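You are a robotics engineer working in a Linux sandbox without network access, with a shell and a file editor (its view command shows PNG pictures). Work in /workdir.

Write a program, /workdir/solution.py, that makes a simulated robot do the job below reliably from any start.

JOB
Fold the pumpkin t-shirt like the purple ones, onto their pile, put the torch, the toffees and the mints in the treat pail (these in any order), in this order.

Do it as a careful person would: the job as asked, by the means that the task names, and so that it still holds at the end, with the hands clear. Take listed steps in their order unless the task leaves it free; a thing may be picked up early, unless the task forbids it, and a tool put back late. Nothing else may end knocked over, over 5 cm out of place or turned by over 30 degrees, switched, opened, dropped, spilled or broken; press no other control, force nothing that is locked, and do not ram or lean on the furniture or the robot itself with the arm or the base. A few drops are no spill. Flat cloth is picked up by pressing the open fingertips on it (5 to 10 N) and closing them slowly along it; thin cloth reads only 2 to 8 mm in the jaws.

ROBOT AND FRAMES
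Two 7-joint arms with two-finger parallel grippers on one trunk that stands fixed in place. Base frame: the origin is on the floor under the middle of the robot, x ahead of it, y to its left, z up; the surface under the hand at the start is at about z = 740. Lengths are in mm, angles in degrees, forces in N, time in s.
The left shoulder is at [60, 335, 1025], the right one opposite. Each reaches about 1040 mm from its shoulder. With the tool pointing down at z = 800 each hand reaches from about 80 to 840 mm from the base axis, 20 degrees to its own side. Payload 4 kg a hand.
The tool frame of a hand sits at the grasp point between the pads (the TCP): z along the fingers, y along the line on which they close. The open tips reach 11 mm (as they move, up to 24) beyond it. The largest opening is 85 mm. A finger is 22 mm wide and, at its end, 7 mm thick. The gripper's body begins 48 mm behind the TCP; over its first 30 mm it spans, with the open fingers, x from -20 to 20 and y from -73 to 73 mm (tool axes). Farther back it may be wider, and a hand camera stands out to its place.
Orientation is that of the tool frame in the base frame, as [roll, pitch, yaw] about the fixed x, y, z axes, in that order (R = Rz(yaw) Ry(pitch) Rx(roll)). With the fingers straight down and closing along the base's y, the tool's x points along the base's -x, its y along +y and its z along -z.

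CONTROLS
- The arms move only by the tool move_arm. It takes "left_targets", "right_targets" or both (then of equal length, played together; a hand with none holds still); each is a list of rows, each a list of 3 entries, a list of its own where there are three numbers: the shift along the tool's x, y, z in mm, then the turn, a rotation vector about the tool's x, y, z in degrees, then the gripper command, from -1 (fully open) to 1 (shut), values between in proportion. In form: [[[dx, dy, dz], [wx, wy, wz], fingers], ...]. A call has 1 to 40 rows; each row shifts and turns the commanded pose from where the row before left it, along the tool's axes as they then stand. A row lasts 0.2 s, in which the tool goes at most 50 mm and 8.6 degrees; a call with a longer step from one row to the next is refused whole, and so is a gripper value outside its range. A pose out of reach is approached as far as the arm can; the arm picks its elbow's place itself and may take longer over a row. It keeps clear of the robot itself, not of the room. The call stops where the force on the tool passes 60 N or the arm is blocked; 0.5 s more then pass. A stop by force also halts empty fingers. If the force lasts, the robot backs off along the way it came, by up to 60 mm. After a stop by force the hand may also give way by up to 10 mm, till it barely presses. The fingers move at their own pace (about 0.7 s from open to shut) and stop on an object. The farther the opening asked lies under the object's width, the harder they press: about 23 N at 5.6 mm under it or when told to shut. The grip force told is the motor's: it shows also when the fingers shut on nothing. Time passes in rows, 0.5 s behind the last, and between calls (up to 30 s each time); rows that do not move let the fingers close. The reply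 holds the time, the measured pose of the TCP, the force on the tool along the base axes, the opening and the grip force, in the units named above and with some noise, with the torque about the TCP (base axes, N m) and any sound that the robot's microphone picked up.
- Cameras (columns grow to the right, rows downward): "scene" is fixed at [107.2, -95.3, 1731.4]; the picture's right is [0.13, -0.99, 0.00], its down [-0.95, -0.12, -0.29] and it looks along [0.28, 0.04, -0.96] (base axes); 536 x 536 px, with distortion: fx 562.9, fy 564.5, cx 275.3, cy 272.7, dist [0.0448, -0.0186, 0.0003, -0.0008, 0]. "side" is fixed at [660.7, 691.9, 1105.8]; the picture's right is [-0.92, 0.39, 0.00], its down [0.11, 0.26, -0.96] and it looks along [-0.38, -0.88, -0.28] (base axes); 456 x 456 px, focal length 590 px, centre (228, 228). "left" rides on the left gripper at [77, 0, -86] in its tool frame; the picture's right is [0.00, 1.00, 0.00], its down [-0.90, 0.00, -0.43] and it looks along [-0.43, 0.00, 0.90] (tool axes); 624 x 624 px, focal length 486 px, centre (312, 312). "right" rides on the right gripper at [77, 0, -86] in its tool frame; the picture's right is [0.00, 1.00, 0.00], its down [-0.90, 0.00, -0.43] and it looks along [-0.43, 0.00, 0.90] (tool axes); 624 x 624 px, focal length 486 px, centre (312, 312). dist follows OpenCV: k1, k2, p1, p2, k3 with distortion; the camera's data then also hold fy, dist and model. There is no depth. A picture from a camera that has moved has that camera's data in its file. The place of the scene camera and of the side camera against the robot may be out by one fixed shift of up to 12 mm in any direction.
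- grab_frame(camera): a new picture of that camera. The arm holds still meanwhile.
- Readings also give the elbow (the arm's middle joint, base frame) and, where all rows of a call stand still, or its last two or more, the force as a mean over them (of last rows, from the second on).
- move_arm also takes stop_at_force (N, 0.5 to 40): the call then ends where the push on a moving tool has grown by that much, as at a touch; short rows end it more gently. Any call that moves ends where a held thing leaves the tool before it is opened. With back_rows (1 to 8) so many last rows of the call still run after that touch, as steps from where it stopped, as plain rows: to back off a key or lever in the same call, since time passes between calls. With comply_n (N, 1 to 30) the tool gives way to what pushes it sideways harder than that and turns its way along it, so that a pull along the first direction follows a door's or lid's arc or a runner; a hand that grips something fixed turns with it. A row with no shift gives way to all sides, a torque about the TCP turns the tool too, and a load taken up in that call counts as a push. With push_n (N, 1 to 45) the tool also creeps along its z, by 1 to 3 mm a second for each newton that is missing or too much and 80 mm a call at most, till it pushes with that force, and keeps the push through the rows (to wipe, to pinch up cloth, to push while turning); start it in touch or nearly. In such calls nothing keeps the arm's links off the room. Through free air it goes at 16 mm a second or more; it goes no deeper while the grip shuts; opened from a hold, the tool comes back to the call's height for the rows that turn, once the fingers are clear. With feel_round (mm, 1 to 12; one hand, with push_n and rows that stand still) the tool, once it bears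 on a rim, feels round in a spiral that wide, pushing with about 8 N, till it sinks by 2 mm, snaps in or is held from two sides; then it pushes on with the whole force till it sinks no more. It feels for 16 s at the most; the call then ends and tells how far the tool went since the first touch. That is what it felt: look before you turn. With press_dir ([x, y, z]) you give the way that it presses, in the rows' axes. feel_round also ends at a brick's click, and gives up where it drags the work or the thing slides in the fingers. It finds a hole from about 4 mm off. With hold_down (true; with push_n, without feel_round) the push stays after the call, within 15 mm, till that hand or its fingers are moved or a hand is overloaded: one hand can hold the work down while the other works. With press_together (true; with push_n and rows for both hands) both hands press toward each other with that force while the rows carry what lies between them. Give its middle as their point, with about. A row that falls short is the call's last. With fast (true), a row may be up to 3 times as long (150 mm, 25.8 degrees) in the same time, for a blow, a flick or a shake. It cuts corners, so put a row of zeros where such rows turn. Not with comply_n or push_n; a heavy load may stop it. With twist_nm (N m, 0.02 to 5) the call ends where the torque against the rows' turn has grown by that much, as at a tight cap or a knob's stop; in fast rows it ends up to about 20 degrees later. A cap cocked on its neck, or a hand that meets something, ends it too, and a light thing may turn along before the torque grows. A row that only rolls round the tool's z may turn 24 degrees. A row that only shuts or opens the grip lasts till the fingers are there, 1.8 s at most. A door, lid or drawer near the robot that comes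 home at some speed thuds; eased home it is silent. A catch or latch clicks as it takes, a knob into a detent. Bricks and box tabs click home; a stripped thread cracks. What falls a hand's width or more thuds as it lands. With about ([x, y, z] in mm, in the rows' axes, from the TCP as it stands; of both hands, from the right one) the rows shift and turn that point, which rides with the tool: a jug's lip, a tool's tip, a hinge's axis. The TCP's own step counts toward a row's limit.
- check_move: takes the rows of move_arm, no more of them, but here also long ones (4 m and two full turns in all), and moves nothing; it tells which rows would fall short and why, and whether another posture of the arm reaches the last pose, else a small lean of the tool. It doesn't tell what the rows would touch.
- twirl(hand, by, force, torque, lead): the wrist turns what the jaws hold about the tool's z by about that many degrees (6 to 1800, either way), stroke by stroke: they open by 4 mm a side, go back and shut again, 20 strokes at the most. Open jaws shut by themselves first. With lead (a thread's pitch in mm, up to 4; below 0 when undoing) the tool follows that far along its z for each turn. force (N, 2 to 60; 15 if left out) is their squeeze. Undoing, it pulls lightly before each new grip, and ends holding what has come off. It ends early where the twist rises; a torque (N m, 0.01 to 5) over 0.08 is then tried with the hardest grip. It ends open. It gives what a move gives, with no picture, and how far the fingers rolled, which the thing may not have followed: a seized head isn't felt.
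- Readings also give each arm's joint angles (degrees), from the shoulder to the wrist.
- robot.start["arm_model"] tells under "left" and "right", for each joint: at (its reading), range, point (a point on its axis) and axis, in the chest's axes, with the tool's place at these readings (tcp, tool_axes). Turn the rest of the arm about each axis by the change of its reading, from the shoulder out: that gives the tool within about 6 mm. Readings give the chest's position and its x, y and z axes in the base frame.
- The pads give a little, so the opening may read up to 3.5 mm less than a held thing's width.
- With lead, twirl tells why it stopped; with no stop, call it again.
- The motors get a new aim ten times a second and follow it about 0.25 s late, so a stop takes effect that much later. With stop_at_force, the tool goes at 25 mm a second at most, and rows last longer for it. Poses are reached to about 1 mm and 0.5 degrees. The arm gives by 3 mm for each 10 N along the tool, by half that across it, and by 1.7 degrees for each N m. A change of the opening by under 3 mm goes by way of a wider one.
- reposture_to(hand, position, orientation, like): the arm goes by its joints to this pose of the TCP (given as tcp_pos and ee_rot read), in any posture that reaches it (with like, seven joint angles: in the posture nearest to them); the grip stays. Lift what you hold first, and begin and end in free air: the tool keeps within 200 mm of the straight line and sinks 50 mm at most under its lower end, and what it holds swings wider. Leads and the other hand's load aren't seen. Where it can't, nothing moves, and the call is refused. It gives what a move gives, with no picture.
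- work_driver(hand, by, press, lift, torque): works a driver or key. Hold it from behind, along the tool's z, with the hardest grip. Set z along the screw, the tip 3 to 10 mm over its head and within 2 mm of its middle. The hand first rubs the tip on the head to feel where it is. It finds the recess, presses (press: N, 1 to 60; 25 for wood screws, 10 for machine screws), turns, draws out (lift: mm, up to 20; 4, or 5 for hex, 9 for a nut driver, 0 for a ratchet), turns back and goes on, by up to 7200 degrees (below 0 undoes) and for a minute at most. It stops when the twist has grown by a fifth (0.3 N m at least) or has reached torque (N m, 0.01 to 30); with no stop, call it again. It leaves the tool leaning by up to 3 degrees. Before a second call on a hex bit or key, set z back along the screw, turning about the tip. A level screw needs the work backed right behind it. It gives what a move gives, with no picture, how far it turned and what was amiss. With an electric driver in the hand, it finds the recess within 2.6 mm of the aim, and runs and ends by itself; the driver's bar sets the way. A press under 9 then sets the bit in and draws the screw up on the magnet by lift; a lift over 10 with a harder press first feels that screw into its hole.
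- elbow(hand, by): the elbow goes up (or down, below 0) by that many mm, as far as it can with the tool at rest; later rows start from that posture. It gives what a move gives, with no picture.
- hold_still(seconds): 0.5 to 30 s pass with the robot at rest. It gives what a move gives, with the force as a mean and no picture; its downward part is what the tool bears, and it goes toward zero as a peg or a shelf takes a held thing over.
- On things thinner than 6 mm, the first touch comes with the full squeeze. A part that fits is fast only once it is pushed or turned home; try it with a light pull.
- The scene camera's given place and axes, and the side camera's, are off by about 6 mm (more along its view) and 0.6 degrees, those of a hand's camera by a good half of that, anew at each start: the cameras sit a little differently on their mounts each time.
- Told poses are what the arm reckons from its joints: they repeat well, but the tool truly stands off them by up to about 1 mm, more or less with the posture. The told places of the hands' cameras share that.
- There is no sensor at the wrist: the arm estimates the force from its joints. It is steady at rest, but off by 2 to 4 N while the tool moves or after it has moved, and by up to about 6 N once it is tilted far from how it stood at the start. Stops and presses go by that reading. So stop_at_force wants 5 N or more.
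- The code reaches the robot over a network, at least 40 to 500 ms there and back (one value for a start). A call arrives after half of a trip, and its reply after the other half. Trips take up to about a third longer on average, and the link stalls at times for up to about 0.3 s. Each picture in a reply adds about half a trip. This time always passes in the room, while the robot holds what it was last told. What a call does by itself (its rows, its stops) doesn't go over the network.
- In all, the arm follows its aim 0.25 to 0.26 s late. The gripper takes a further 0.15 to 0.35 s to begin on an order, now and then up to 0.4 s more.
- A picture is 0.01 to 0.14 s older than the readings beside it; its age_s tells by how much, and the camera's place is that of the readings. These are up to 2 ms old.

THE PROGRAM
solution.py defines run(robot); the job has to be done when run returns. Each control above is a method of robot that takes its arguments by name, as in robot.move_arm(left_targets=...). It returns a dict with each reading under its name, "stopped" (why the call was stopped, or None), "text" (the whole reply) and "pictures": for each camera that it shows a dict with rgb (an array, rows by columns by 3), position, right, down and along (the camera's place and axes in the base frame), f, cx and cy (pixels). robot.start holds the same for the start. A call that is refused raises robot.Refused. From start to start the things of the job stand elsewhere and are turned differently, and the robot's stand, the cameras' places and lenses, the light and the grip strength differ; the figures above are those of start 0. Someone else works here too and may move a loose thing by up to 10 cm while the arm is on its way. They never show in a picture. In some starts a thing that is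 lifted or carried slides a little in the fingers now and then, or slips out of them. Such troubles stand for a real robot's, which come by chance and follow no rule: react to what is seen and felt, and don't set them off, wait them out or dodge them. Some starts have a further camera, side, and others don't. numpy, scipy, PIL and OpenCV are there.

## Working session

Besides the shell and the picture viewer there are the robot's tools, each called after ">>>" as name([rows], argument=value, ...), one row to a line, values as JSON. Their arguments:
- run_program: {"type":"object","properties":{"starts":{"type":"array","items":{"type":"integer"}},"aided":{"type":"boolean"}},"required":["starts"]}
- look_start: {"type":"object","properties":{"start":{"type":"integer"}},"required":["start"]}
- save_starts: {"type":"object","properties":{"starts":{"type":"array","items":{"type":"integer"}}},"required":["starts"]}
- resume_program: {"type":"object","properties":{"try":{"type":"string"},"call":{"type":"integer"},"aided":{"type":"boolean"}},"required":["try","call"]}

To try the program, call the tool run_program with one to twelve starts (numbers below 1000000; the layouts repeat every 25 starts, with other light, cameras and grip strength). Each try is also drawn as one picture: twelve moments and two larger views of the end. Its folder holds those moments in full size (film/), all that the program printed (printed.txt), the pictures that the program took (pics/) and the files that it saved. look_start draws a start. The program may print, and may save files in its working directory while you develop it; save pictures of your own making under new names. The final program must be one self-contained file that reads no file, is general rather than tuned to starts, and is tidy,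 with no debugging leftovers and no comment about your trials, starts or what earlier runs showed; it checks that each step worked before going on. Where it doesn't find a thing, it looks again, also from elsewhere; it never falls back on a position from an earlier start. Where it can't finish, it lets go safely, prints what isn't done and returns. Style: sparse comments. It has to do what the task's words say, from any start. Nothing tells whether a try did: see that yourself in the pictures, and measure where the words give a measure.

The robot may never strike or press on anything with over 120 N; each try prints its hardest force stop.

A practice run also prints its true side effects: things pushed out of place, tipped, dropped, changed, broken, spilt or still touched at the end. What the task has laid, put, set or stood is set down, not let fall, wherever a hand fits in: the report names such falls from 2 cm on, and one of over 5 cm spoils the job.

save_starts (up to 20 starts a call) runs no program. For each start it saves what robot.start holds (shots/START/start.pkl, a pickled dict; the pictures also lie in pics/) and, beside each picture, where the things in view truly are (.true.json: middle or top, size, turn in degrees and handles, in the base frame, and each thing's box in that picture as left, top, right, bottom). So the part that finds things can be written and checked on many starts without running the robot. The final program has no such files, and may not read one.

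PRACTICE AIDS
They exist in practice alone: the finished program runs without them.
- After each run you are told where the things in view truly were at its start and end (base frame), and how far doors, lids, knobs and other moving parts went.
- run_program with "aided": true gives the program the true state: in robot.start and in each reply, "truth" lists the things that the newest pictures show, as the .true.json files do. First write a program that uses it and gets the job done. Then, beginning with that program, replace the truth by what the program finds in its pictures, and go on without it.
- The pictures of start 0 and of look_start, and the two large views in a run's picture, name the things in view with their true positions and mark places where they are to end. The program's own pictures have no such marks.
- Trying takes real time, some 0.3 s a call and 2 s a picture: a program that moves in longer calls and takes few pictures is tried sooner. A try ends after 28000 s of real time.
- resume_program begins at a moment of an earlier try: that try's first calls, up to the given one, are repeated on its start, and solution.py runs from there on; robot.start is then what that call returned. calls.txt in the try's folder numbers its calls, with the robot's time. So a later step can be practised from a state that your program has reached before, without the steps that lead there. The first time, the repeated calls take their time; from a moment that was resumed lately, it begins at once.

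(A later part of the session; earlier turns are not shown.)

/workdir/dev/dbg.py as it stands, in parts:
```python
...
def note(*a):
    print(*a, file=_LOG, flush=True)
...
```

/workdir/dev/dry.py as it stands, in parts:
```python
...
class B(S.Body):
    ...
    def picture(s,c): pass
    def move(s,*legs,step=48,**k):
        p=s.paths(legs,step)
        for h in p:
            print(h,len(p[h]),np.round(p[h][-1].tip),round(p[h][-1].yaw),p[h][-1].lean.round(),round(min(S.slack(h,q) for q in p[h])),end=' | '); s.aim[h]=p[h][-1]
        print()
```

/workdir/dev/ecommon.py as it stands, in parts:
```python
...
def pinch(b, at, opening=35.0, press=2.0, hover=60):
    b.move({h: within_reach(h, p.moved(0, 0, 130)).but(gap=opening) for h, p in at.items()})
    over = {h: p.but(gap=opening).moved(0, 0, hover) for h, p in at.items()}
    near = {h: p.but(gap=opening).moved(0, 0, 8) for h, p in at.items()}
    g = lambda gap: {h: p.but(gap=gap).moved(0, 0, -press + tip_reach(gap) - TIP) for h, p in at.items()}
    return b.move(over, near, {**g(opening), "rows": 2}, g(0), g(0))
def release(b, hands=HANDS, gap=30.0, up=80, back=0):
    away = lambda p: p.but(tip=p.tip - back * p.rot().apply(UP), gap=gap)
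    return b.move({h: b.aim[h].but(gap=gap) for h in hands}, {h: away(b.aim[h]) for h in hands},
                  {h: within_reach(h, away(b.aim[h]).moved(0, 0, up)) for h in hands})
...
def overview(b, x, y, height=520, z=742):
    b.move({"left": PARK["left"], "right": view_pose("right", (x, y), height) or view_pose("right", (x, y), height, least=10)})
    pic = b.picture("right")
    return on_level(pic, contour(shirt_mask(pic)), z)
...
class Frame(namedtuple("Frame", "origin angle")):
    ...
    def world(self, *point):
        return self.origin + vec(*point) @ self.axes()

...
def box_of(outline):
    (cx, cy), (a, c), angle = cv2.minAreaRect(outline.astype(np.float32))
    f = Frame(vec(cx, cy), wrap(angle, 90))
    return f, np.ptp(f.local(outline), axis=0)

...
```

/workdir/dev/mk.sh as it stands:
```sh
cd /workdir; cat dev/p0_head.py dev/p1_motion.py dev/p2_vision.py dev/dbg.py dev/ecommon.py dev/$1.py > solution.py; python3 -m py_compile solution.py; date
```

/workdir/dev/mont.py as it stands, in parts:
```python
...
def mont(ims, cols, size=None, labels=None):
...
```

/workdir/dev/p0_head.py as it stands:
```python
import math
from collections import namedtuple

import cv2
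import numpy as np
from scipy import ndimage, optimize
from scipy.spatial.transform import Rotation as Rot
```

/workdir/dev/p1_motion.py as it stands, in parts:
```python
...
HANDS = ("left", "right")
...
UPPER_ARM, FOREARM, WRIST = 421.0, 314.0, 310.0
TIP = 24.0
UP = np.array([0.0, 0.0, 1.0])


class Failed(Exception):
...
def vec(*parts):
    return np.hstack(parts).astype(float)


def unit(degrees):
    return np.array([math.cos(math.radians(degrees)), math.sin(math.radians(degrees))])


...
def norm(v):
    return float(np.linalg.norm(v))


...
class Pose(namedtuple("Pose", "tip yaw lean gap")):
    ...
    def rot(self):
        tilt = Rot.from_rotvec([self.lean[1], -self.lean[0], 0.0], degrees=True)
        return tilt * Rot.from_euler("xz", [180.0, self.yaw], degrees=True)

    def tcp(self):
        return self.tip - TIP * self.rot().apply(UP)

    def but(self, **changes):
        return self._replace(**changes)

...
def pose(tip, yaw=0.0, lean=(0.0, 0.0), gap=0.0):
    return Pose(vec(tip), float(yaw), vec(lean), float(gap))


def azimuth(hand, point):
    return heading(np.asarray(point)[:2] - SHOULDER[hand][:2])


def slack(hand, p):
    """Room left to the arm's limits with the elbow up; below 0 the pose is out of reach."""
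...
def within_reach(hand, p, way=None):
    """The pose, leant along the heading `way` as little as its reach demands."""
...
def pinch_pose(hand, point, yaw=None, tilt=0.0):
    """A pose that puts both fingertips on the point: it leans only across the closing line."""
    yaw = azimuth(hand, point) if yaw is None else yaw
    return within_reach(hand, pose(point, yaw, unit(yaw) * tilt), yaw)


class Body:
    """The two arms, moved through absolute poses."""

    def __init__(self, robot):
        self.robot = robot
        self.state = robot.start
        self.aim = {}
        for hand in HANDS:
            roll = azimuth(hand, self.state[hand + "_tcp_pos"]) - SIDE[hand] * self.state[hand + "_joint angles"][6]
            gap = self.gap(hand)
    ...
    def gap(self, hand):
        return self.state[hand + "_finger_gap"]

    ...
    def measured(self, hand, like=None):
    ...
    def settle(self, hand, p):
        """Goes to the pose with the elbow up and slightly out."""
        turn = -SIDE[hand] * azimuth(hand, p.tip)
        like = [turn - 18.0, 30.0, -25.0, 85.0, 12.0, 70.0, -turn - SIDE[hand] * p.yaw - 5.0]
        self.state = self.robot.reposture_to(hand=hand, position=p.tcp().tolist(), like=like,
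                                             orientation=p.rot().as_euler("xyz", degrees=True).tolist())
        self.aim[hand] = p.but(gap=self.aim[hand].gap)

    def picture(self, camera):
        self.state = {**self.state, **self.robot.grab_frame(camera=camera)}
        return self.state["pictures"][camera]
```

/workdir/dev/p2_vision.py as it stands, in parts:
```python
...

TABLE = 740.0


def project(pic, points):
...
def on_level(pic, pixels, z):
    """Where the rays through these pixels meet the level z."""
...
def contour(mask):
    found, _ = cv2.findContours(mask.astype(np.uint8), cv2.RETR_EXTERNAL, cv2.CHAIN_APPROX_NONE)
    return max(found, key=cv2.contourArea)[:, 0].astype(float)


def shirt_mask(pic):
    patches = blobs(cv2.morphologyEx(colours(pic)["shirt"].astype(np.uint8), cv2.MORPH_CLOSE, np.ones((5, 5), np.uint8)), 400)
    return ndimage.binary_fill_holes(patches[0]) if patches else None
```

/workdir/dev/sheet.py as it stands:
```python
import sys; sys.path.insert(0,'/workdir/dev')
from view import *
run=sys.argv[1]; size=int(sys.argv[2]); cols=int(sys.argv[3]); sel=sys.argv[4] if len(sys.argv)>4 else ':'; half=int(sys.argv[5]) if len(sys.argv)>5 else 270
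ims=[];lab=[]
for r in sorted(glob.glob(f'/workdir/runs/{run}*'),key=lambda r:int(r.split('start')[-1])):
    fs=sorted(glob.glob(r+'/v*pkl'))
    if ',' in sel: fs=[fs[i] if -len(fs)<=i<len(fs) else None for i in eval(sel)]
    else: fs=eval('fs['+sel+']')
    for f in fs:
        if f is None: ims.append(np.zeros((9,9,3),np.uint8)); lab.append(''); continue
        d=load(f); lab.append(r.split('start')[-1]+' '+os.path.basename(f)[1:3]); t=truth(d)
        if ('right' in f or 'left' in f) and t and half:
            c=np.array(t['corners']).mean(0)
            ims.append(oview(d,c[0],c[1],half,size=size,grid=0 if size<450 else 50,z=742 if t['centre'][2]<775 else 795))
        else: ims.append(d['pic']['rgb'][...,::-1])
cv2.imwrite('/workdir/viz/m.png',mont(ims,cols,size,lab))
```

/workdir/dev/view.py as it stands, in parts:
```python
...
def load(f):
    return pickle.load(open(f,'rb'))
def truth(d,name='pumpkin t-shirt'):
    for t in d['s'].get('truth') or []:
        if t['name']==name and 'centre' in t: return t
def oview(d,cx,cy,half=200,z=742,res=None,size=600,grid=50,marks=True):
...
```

View /workdir/runs/012_start470/film.png

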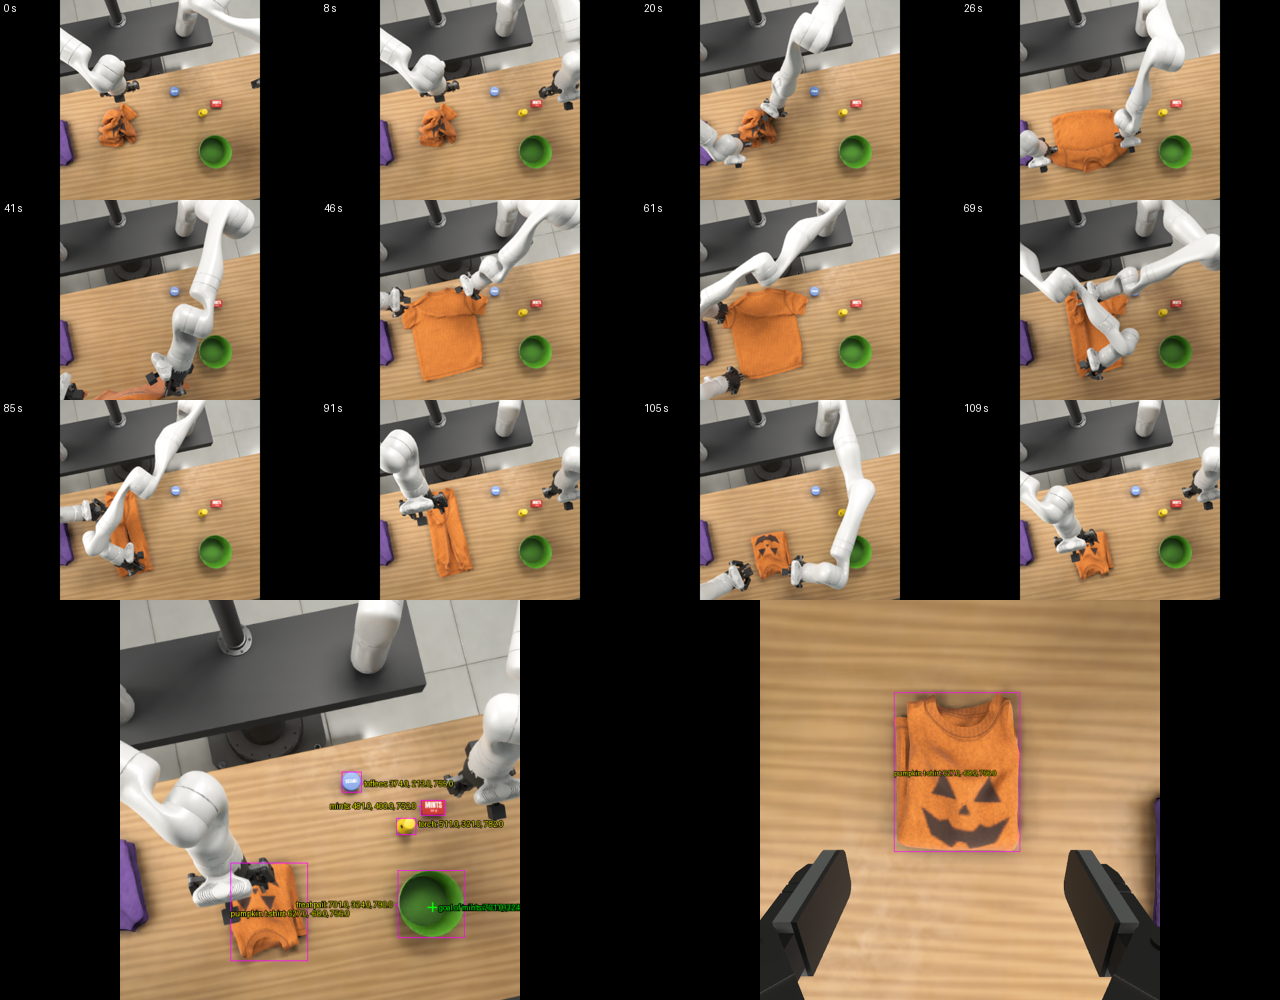

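```bash
cd /workdir; cat > dev/e10.py <<'EOF'
MODE = 0
def shot(b):
    b.picture("side" if "side" in b.robot.start["pictures"] or True else "scene")
def run(robot):
    b = Body(robot)
    b.aim = {h: b.measured(h, pose((0, 0, 0), 0, gap=b.gap(h))) for h in HANDS}
    pic = b.picture("right")
    note([(t["name"], t.get("centre") or t.get("middle")) for t in b.state["truth"]])
    o = on_level(pic, contour(shirt_mask(pic)), 755)
    f, (L, W) = box_of(o)
    note("packet", f, L, W)
    pile = Frame(vec(505, -435), -3.0)
    h = "right"
    if MODE == 0:
        at = pinch_pose(h, vec(f.world(-L / 2 + 12, 0), 743.0), f.angle + 90)
        pinch(b, {h: at}, 55)
        P = lambda s, z, lean: {h: within_reach(h, pose(vec(pile.world(s, 0), z), pile.angle + 90, unit(pile.angle) * lean), pile.angle)}
        b.move({h: at.but(tip=vec(f.world(-L / 2 + 40, 0), 850))}, {h: within_reach(h, at.but(tip=vec(f.world(L / 2 - 40, 0), 1030)))}, P(L / 2 + 15, 1030, 0), step=35)
        b.move(P(L / 2 + 5, 782 + L - 20, 0), P(-L / 2 + 60, 830, 15), P(-L / 2 + 18, 797, 20), step=25)
    release(b, [h], gap=45.0, back=25)
    overview(b, 505, -435, 450)
EOF
sh dev/mk.sh e10
```

```text
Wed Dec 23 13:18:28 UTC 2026
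```

>>> resume_program(try="012_start470", call=35, aided=true)

```text
start 470: the program ran to its end; ended at 131 s after 8 calls; force stops 0; side effects: none; picture: runs/014_start470/film.png
truly, at the start (base frame, mm): pumpkin t-shirt middle [486.0, -110.0, 775.0], its own corners (two of the hem, then the upper outer ends) [[442.0, -121.0, 743.0], [483.0, -123.0, 741.0], [541.0, -176.0, 741.0], [454.0, -11.0, 741.0]], the middle of its top edge [537.0, -89.0, 746.0], 20% lying open; torch middle [511.0, 321.0, 782.0], turned 6.0 degrees; treat pail top [701.0, 324.0, 744.0], turned -126.0 degrees; toffees middle [376.0, 207.0, 755.0], turned -98.0 degrees; mints middle [481.0, 400.0, 752.0], turned 78.0 degrees; treat pail middle [701.0, 324.0, 790.0], turned -126.0 degrees
truly, at the end (base frame, mm): pumpkin t-shirt middle [487.0, -439.0, 800.0], its own corners (two of the hem, then the upper outer ends) [[586.0, -421.0, 793.0], [571.0, -463.0, 803.0], [442.0, -491.0, 801.0], [533.0, -402.0, 793.0]], the middle of its top edge [589.0, -457.0, 794.0], 23% lying open; torch middle [511.0, 321.0, 782.0], turned 6.0 degrees; treat pail top [701.0, 324.0, 744.0], turned -126.0 degrees; toffees middle [374.0, 213.0, 755.0], turned -98.0 degrees; mints middle [481.0, 400.0, 752.0], turned 78.0 degrees; folded t-shirt middle [505.0, -435.0, 771.0], turned -89.0 degrees; treat pail middle [701.0, 324.0, 790.0], turned -126.0 degrees; folded t-shirt middle [515.0, -431.0, 750.0], turned -91.0 degrees
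```

```bash
cd /workdir; cat runs/014_start470/log.txt | cut -c1-330; ls runs/014_start470
```

```text
   truth [[706, -38, 755], [701, -79, 755], [581, -117, 757], [660, -23, 749], [730, -76, 748]] 0.24 790.0
[('pumpkin t-shirt', [627.0, -68.0, 756.0]), ('torch', [511.0, 321.0, 782.0]), ('treat pail', None), ('toffees', [374.0, 213.0, 755.0]), ('mints', [481.0, 400.0, 752.0]), ('treat pail', [701.0, 324.0, 790.0])]
packet Frame(origin=array([642.45617676, -62.60710144]), angle=1.0874695777893066) 214.20866688424354 171.9383954342664
[113.5 417s]  l:[480, 420, 1000] y-0 l[10, 0] F[1.0, -0.3, -0.8] g39.7 j[-68,34,-85,98,39,71,-24] r:[547, -64, 872] y91 l[0, 0] F[-0.5, -0.2, -1.4] g54.8 j[2,54,-59,74,45,76,32]
[116.8 441s]  l:[480, 420, 1000] y-0 l[10, 0] F[0.6, 0.2, -0.7] g39.7 j[-68,34,-85,98,39,71,-24] r:[550, -63, 747] y91 l[1, 0] F[0.6, 0.8, 9.7] g8.0 j[3,63,-52,81,53,62,26]
[122.0 481s]  l:[480, 420, 1000] y-0 l[10, 0] F[0.7, -1.3, 0.0] g39.7 j[-68,34,-85,98,39,71,-24] r:[627, -441, 1030] y87 l[0, 0] F[0.2, -0.2, -0.7] g7.1 j[-32,49,-63,48,43,100,76]
[125.6 517s]  l:[481, 420, 1000] y-0 l[10, 0] F[0.3, -0.6, -0.9] g39.7 j[-67,34,-85,98,39,71,-24] r:[416, -431, 797] y87 l[17, -1] F[0.1, -0.3, -2.1] g7.1 j[-56,33,-48,136,82,20,26]
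[127.7 534s]  l:[481, 420, 1000] y-0 l[10, 0] F[0.3, -1.0, -0.9] g39.7 j[-67,34,-85,98,39,71,-24] r:[408, -430, 901] y87 l[18, -1] F[-0.6, -0.1, -1.9] g45.1 j[-84,30,-86,128,50,41,54]
[130.8 539s]  l:[481, 420, 1000] y0 l[10, 0] F[0.0, -1.7, -0.4] g39.7 j[-67,34,-85,98,38,71,-24] r:[420, -435, 1058] y-0 l[24, 0] F[-0.3, -0.1, -1.8] g85.3 j[-126,17,-117,111,14,54,5]
   truth [[586, -421, 793], [571, -463, 803], [442, -491, 801], [533, -402, 793], [589, -457, 794]] 0.23 826.0
calls.txt
film
film.png
log.txt
pics
printed.txt
solution.py
v01_right.pkl
v02_right.pkl
```

View /workdir/runs/014_start470/film.png

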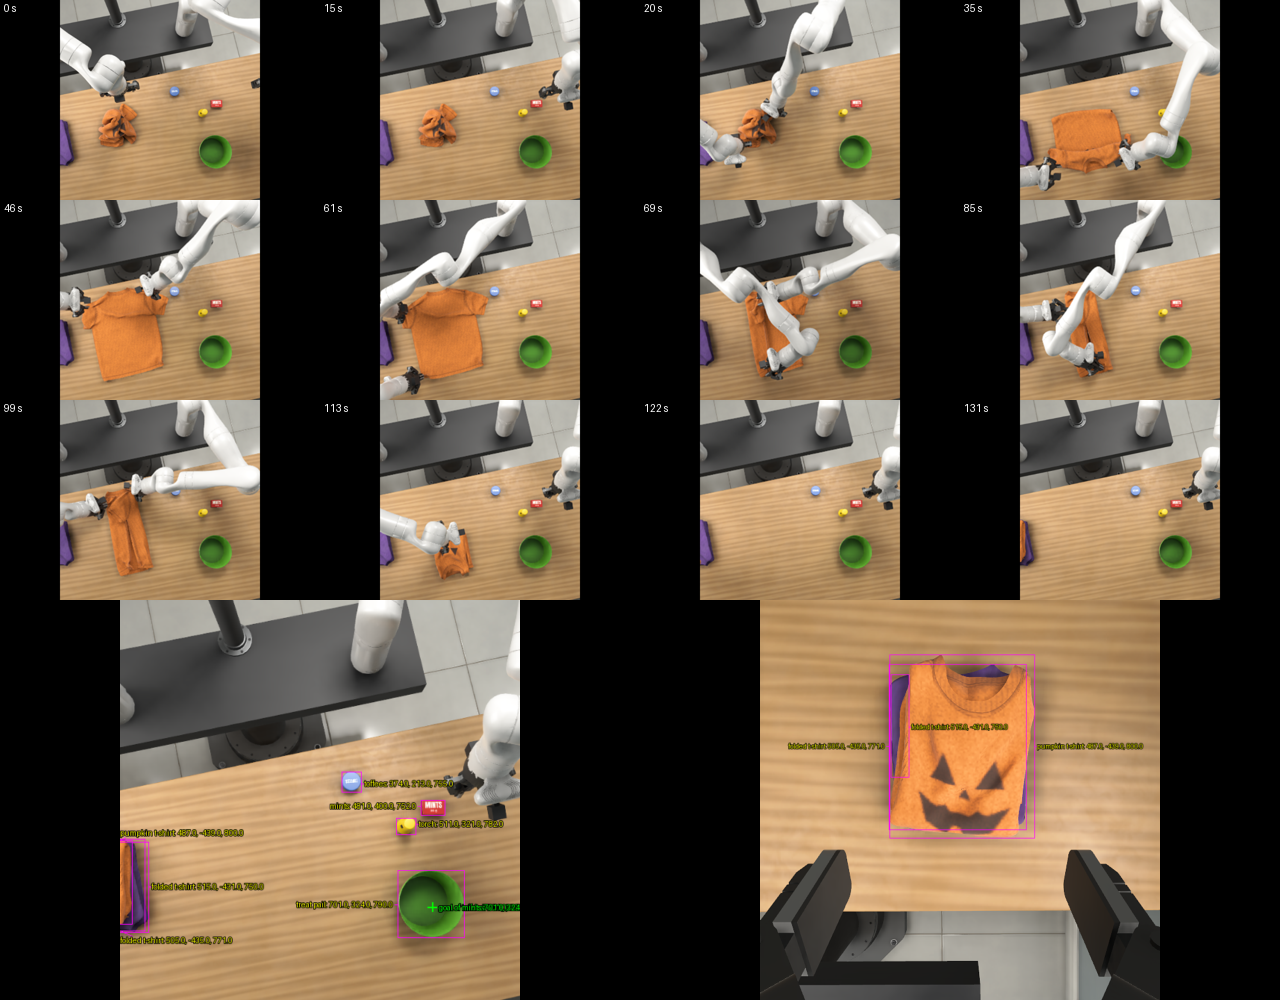

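```bash
cd /workdir; python3 dev/sheet.py 014 700 2 : 170
```

```text
(no output)
```

View /workdir/viz/m.png

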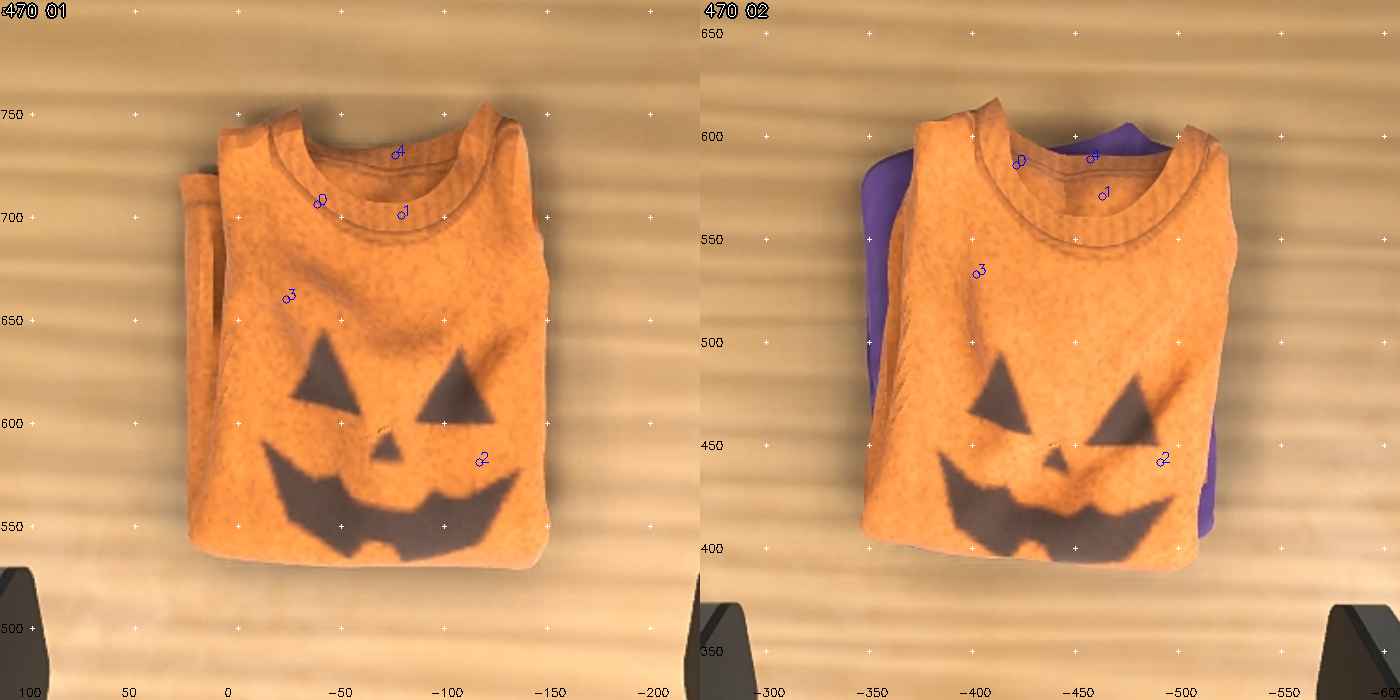

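```bash
cd /workdir; python3 - <<'EOF'
import sys; sys.path.insert(0,'/workdir/dev')
from view import *
ims=[];lab=[]
for r in ['013_start520','013_start545','013_start570','013_start745']:
    for i,f in enumerate(sorted(glob.glob(f'runs/{r}/v*pkl'))[:2]):
        d=load(f); t=truth(d); c=np.array(t['corners']).mean(0)
        ims.append(oview(d,c[0],c[1],290,size=380,grid=0)); lab.append(r[-3:]+' '+str(i))
cv2.imwrite('viz/m.png',mont(ims,4,380,lab))
EOF
cat dev/ortho.py dev/mont.py; cat start0/pics/000_right.json; python3 -c "
import json;print(json.dumps(json.load(open('/workdir/shots/0/pics/000_scene.true.json')))[:1800])"
```

```text
import cv2, numpy as np
def project(p, P):
    P=np.asarray(P,float); d=P-np.asarray(p['position'])
    z=d@np.asarray(p['along']); x=d@np.asarray(p['right'])/z; y=d@np.asarray(p['down'])/z
    if p.get('dist') is not None:
        k1,k2,p1,p2,k3=p['dist']; r2=x*x+y*y; g=1+k1*r2+k2*r2**2+k3*r2**3
        x,y=x*g+2*p1*x*y+p2*(r2+2*x*x), y*g+p1*(r2+2*y*y)+2*p2*x*y
    u=p['f']*x+p['cx']; v=p.get('fy',p['f'])*y+p['cy']
    u=np.where(z>0,u,-1e4)
    return np.stack([u,v],-1)
def ortho(p, x0,x1,y0,y1,z=740,res=1.0):
    xs=np.arange(x1,x0,-res); ys=np.arange(y1,y0,-res)
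    X,Y=np.meshgrid(xs,ys,indexing='ij')
    uv=project(p,np.stack([X,Y,np.full_like(X,z)],-1)).astype(np.float32)
    return cv2.remap(p['rgb'],uv[...,0],uv[...,1],cv2.INTER_LINEAR)
import cv2, numpy as np
def mont(ims, cols, size=None, labels=None):
    out=[]
    for i,im in enumerate(ims):
        if isinstance(im,str): im=cv2.imread(im)
        if im is None: im=np.zeros((10,10,3),np.uint8)
        if im.ndim==2: im=cv2.cvtColor(im,cv2.COLOR_GRAY2BGR)
        if size: im=cv2.resize(im,size if isinstance(size,tuple) else (size,size),interpolation=cv2.INTER_AREA)
        im=im.copy()
        if labels: cv2.putText(im,str(labels[i]),(4,16),cv2.FONT_HERSHEY_SIMPLEX,0.55,(0,0,0),3); cv2.putText(im,str(labels[i]),(4,16),cv2.FONT_HERSHEY_SIMPLEX,0.55,(255,255,255),1)
        out.append(im)
    while len(out)%cols: out.append(np.zeros_like(out[0]))
    return np.vstack([np.hstack(out[i:i+cols]) for i in range(0,len(out),cols)])
{"position": [419.9, -221.1, 1142.0], "right": [-0.0009, 1.0, 0.0002], "down": [0.9029, 0.0007, 0.4301], "along": [0.4301, 0.0005, -0.9029], "f": 486.1, "cx": 312.0, "cy": 312.0, "age_s": 0.11}{"time_s": 0.0, "things": [{"name": "pumpkin t-shirt", "centre": [573.0, -347.0, 775.0], "corners": [[490.0, -381.0, 742.0], [639.0, -442.0, 751.0], [669.0, -286.0, 741.0], [515.0, -248.0, 745.0]], "top_z": 858.0, "own_corners": [[528.0, -357.0, 743.0], [569.0, -359.0, 741.0], [626.0, -414.0, 741.0], [543.0, -247.0, 741.0]], "lies_open": 0.21, "neck": [625.0, -328.0, 746.0], "box": [376, 145, 492, 247]}, {"name": "torch", "centre": [402.0, 203.0, 782.0], "size": [40.0, 40.0, 85.0], "yaw": 5.0, "tilt": 0, "foot_top_z": [740.0, 825.0], "box": [112, 228, 144, 262]}, {"name": "treat pail", "top": [551.0, -10.0, 744.0], "size": [89.0, 89.0], "yaw": 165.0}, {"name":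 "toffees", "centre": [498.0, 200.0, 755.0], "size": [48.0, 48.0, 30.0], "yaw": -78.0, "tilt": 0, "foot_top_z": [740.0, 770.0], "box": [127, 185, 156, 215]}, {"name": "mints", "centre": [336.0, 12.0, 752.0], "size": [55.0, 36.0, 24.0], "yaw": 129.0, "tilt": 0, "foot_top_z": [740.0, 764.0], "box": [211, 278, 248, 314]}, {"name": "treat pail", "centre": [551.0, -10.0, 790.0], "size": [150.0, 146.0, 100.0], "yaw": 165.0, "tilt": 0, "foot_top_z": [740.0, 840.0], "box": [213, 128, 300, 220]}]}
```

View /workdir/viz/m.png

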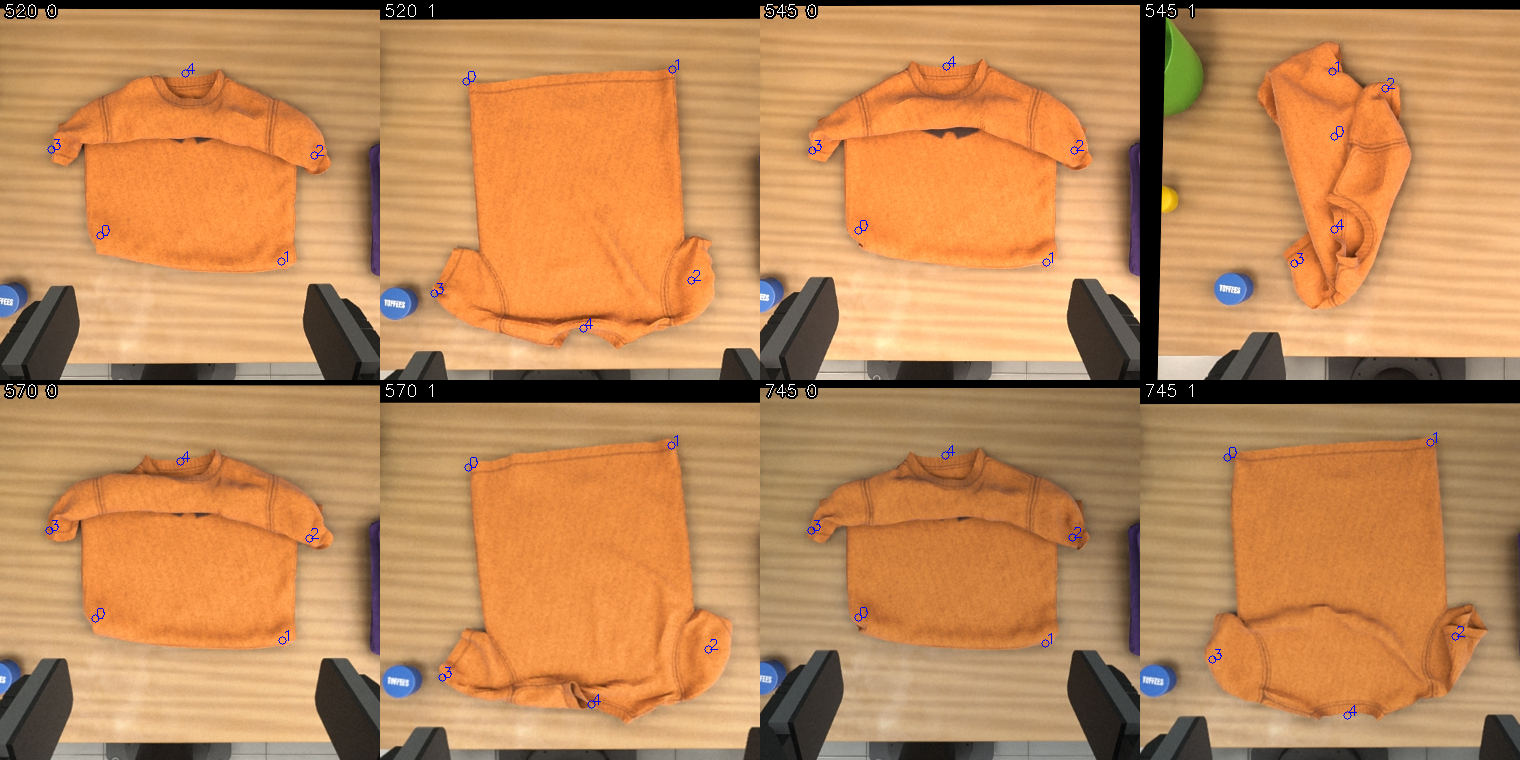

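```bash
cd /workdir; cp dev/p1_motion.py dev/old_p1.py; python3 - <<'EOF'
s=open('dev/p1_motion.py').read()
s=s.replace('''class Body:
    """The two arms''','''def look_pose(hand, target, height, yaw=0.0, tilt=0.0, above=9.0):
    """Puts the camera `height` over the table with the target `above` degrees over the picture's middle."""
    ray = vec(math.sin(math.radians(above - CAMERA_TILT)), 0, math.cos(math.radians(above - CAMERA_TILT)))
    way = unit(azimuth(hand, target))
    for extra in sorted(np.arange(-20.0, 50.0, 2.0), key=abs):
        p = pose((0, 0, 0), yaw, unit(yaw) * (CAMERA_TILT + tilt) + way * extra, 85)
        sight = p.rot().apply(ray)
        camera = vec(target[:2], TABLE) + sight * height / sight[2]
        p = p.but(tip=camera - p.tcp() - p.rot().apply(CAMERA))
        if slack(hand, p) >= 10.0:
            return p
    raise Failed(f"the {hand} hand cannot look at {np.round(target)}")


class Body:
    """The two arms''')
s=s.replace('''TIP = 24.0
''','''TIP = 24.0
CAMERA, CAMERA_TILT = np.array([77.0, 0.0, -86.0]), 25.5
TABLE = 740.0
''')
s=s.replace('''    def picture(self, camera):''','''    def drifted(self, hand):
        q = self.state[hand + "_joint angles"]
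        return q[1] < 10.0 or q[0] < -115.0 or q[2] > 5.0 or abs(q[4]) > 125.0

    def at(self, hand, p):
        actual = self.measured(hand, p)
        return norm(actual.tip - p.tip) + abs(actual.yaw - p.yaw) + norm(actual.lean - p.lean) < 6.0

    def travel(self, goals):
        """Moves through free air; an arm that is badly bent or does not get there goes by its joints."""
        for hand, p in goals.items():
            if self.drifted(hand):
                self.settle(hand, p)
        self.move(goals)
        for hand, p in goals.items():
            if not self.at(hand, p):
                self.settle(hand, p)
                self.move({hand: p})

    def picture(self, camera):''')
open('dev/p1_motion.py','w').write(s)
s=open('dev/p2_vision.py').read().replace("TABLE = 740.0\n\n","")
open('dev/p2_vision.py','w').write(s)
EOF
cat > dev/e11.py <<'EOF'
def run(robot):
    b = Body(robot)
    T = {}
    def keep():
        for t in b.state.get("truth") or []:
            if "centre" in t: T[t["name"]] = t
    keep()
    def shoot(*cams):
        for c in cams:
            b.picture(c); keep()
    A = {"left": look_pose("left", (560, 250), 560, -90, 5), "right": look_pose("right", (560, -310), 560, 90, 5)}
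    B = {"left": look_pose("left", (560, 600), 560, 0, 3), "right": look_pose("right", (560, -680), 560, 0, 3)}
    for h in HANDS:
        b.settle(h, B[h])
    b.move(B)
    shoot("left", "right", "scene")
    b.travel(A)
    shoot("left", "right")
    heap = T["pumpkin t-shirt"]["centre"]; pile = T["folded t-shirt"]["centre"]
    az = lambda h, p: float(np.clip(azimuth(h, p), -60, 60))
    L = lambda n, H: look_pose("left", T[n]["centre"], H, az("left", T[n]["centre"]))
    b.travel({"right": look_pose("right", pile, 430, az("right", pile)), "left": L("treat pail", 400)})
    shoot("left", "right")
    for n in ("torch", "toffees", "mints"):
        b.travel({"left": L(n, 300)})
        shoot("left")
    b.travel({"left": A["left"]})
    b.travel({"right": look_pose("right", heap, 430, az("right", heap))})
    shoot("right")
EOF
sh dev/mk.sh e11; python3 - <<'EOF'
import sys,os; os.chdir('/tmp'); sys.path.insert(0,'/workdir')
from solution import *
for a in [("left", (560, 250), 560, -90, 5),("right", (560, -310), 560, 90, 5),("left", (560, 600), 560, 0, 3),("right", (560, -680), 560, 0, 3),("right",(680,-850),430,-40),("right",(450,-250),430,10),("left",(258,202),300,-35)]:
    p=look_pose(*a); print(a, np.round(p.tip), p.yaw, np.round(p.lean), round(slack(a[0],p)), np.round(p.tcp()+p.rot().apply(CAMERA)))
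EOF
```

```text
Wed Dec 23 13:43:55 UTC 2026
('left', (560, 250), 560, -90, 5) [ 498.  412. 1167.] -90.0 [  8. -32.] 15 [ 481.  404. 1300.]
('right', (560, -310), 560, 90, 5) [ 465. -466. 1169.] 90.0 [12. 31.] 14 [ 439. -457. 1300.]
('left', (560, 600), 560, 0, 3) [ 426.  600. 1167.] 0.0 [28.  0.] 104 [ 441.  600. 1300.]
('right', (560, -680), 560, 0, 3) [ 426. -680. 1167.] 0.0 [28.  0.] 91 [ 441. -680. 1300.]
('right', (680, -850), 430, -40) [ 611. -792. 1038.] -40.0 [ 20. -16.] 70 [ 628. -806. 1170.]
('right', (450, -250), 430, 10) [ 361. -266. 1038.] 10.0 [25.  4.] 85 [ 383. -262. 1170.]
('left', (258, 202), 300, -35) [247. 211. 921.] -35.0 [ 6. -5.] 20 [ 298.  176. 1040.]
```

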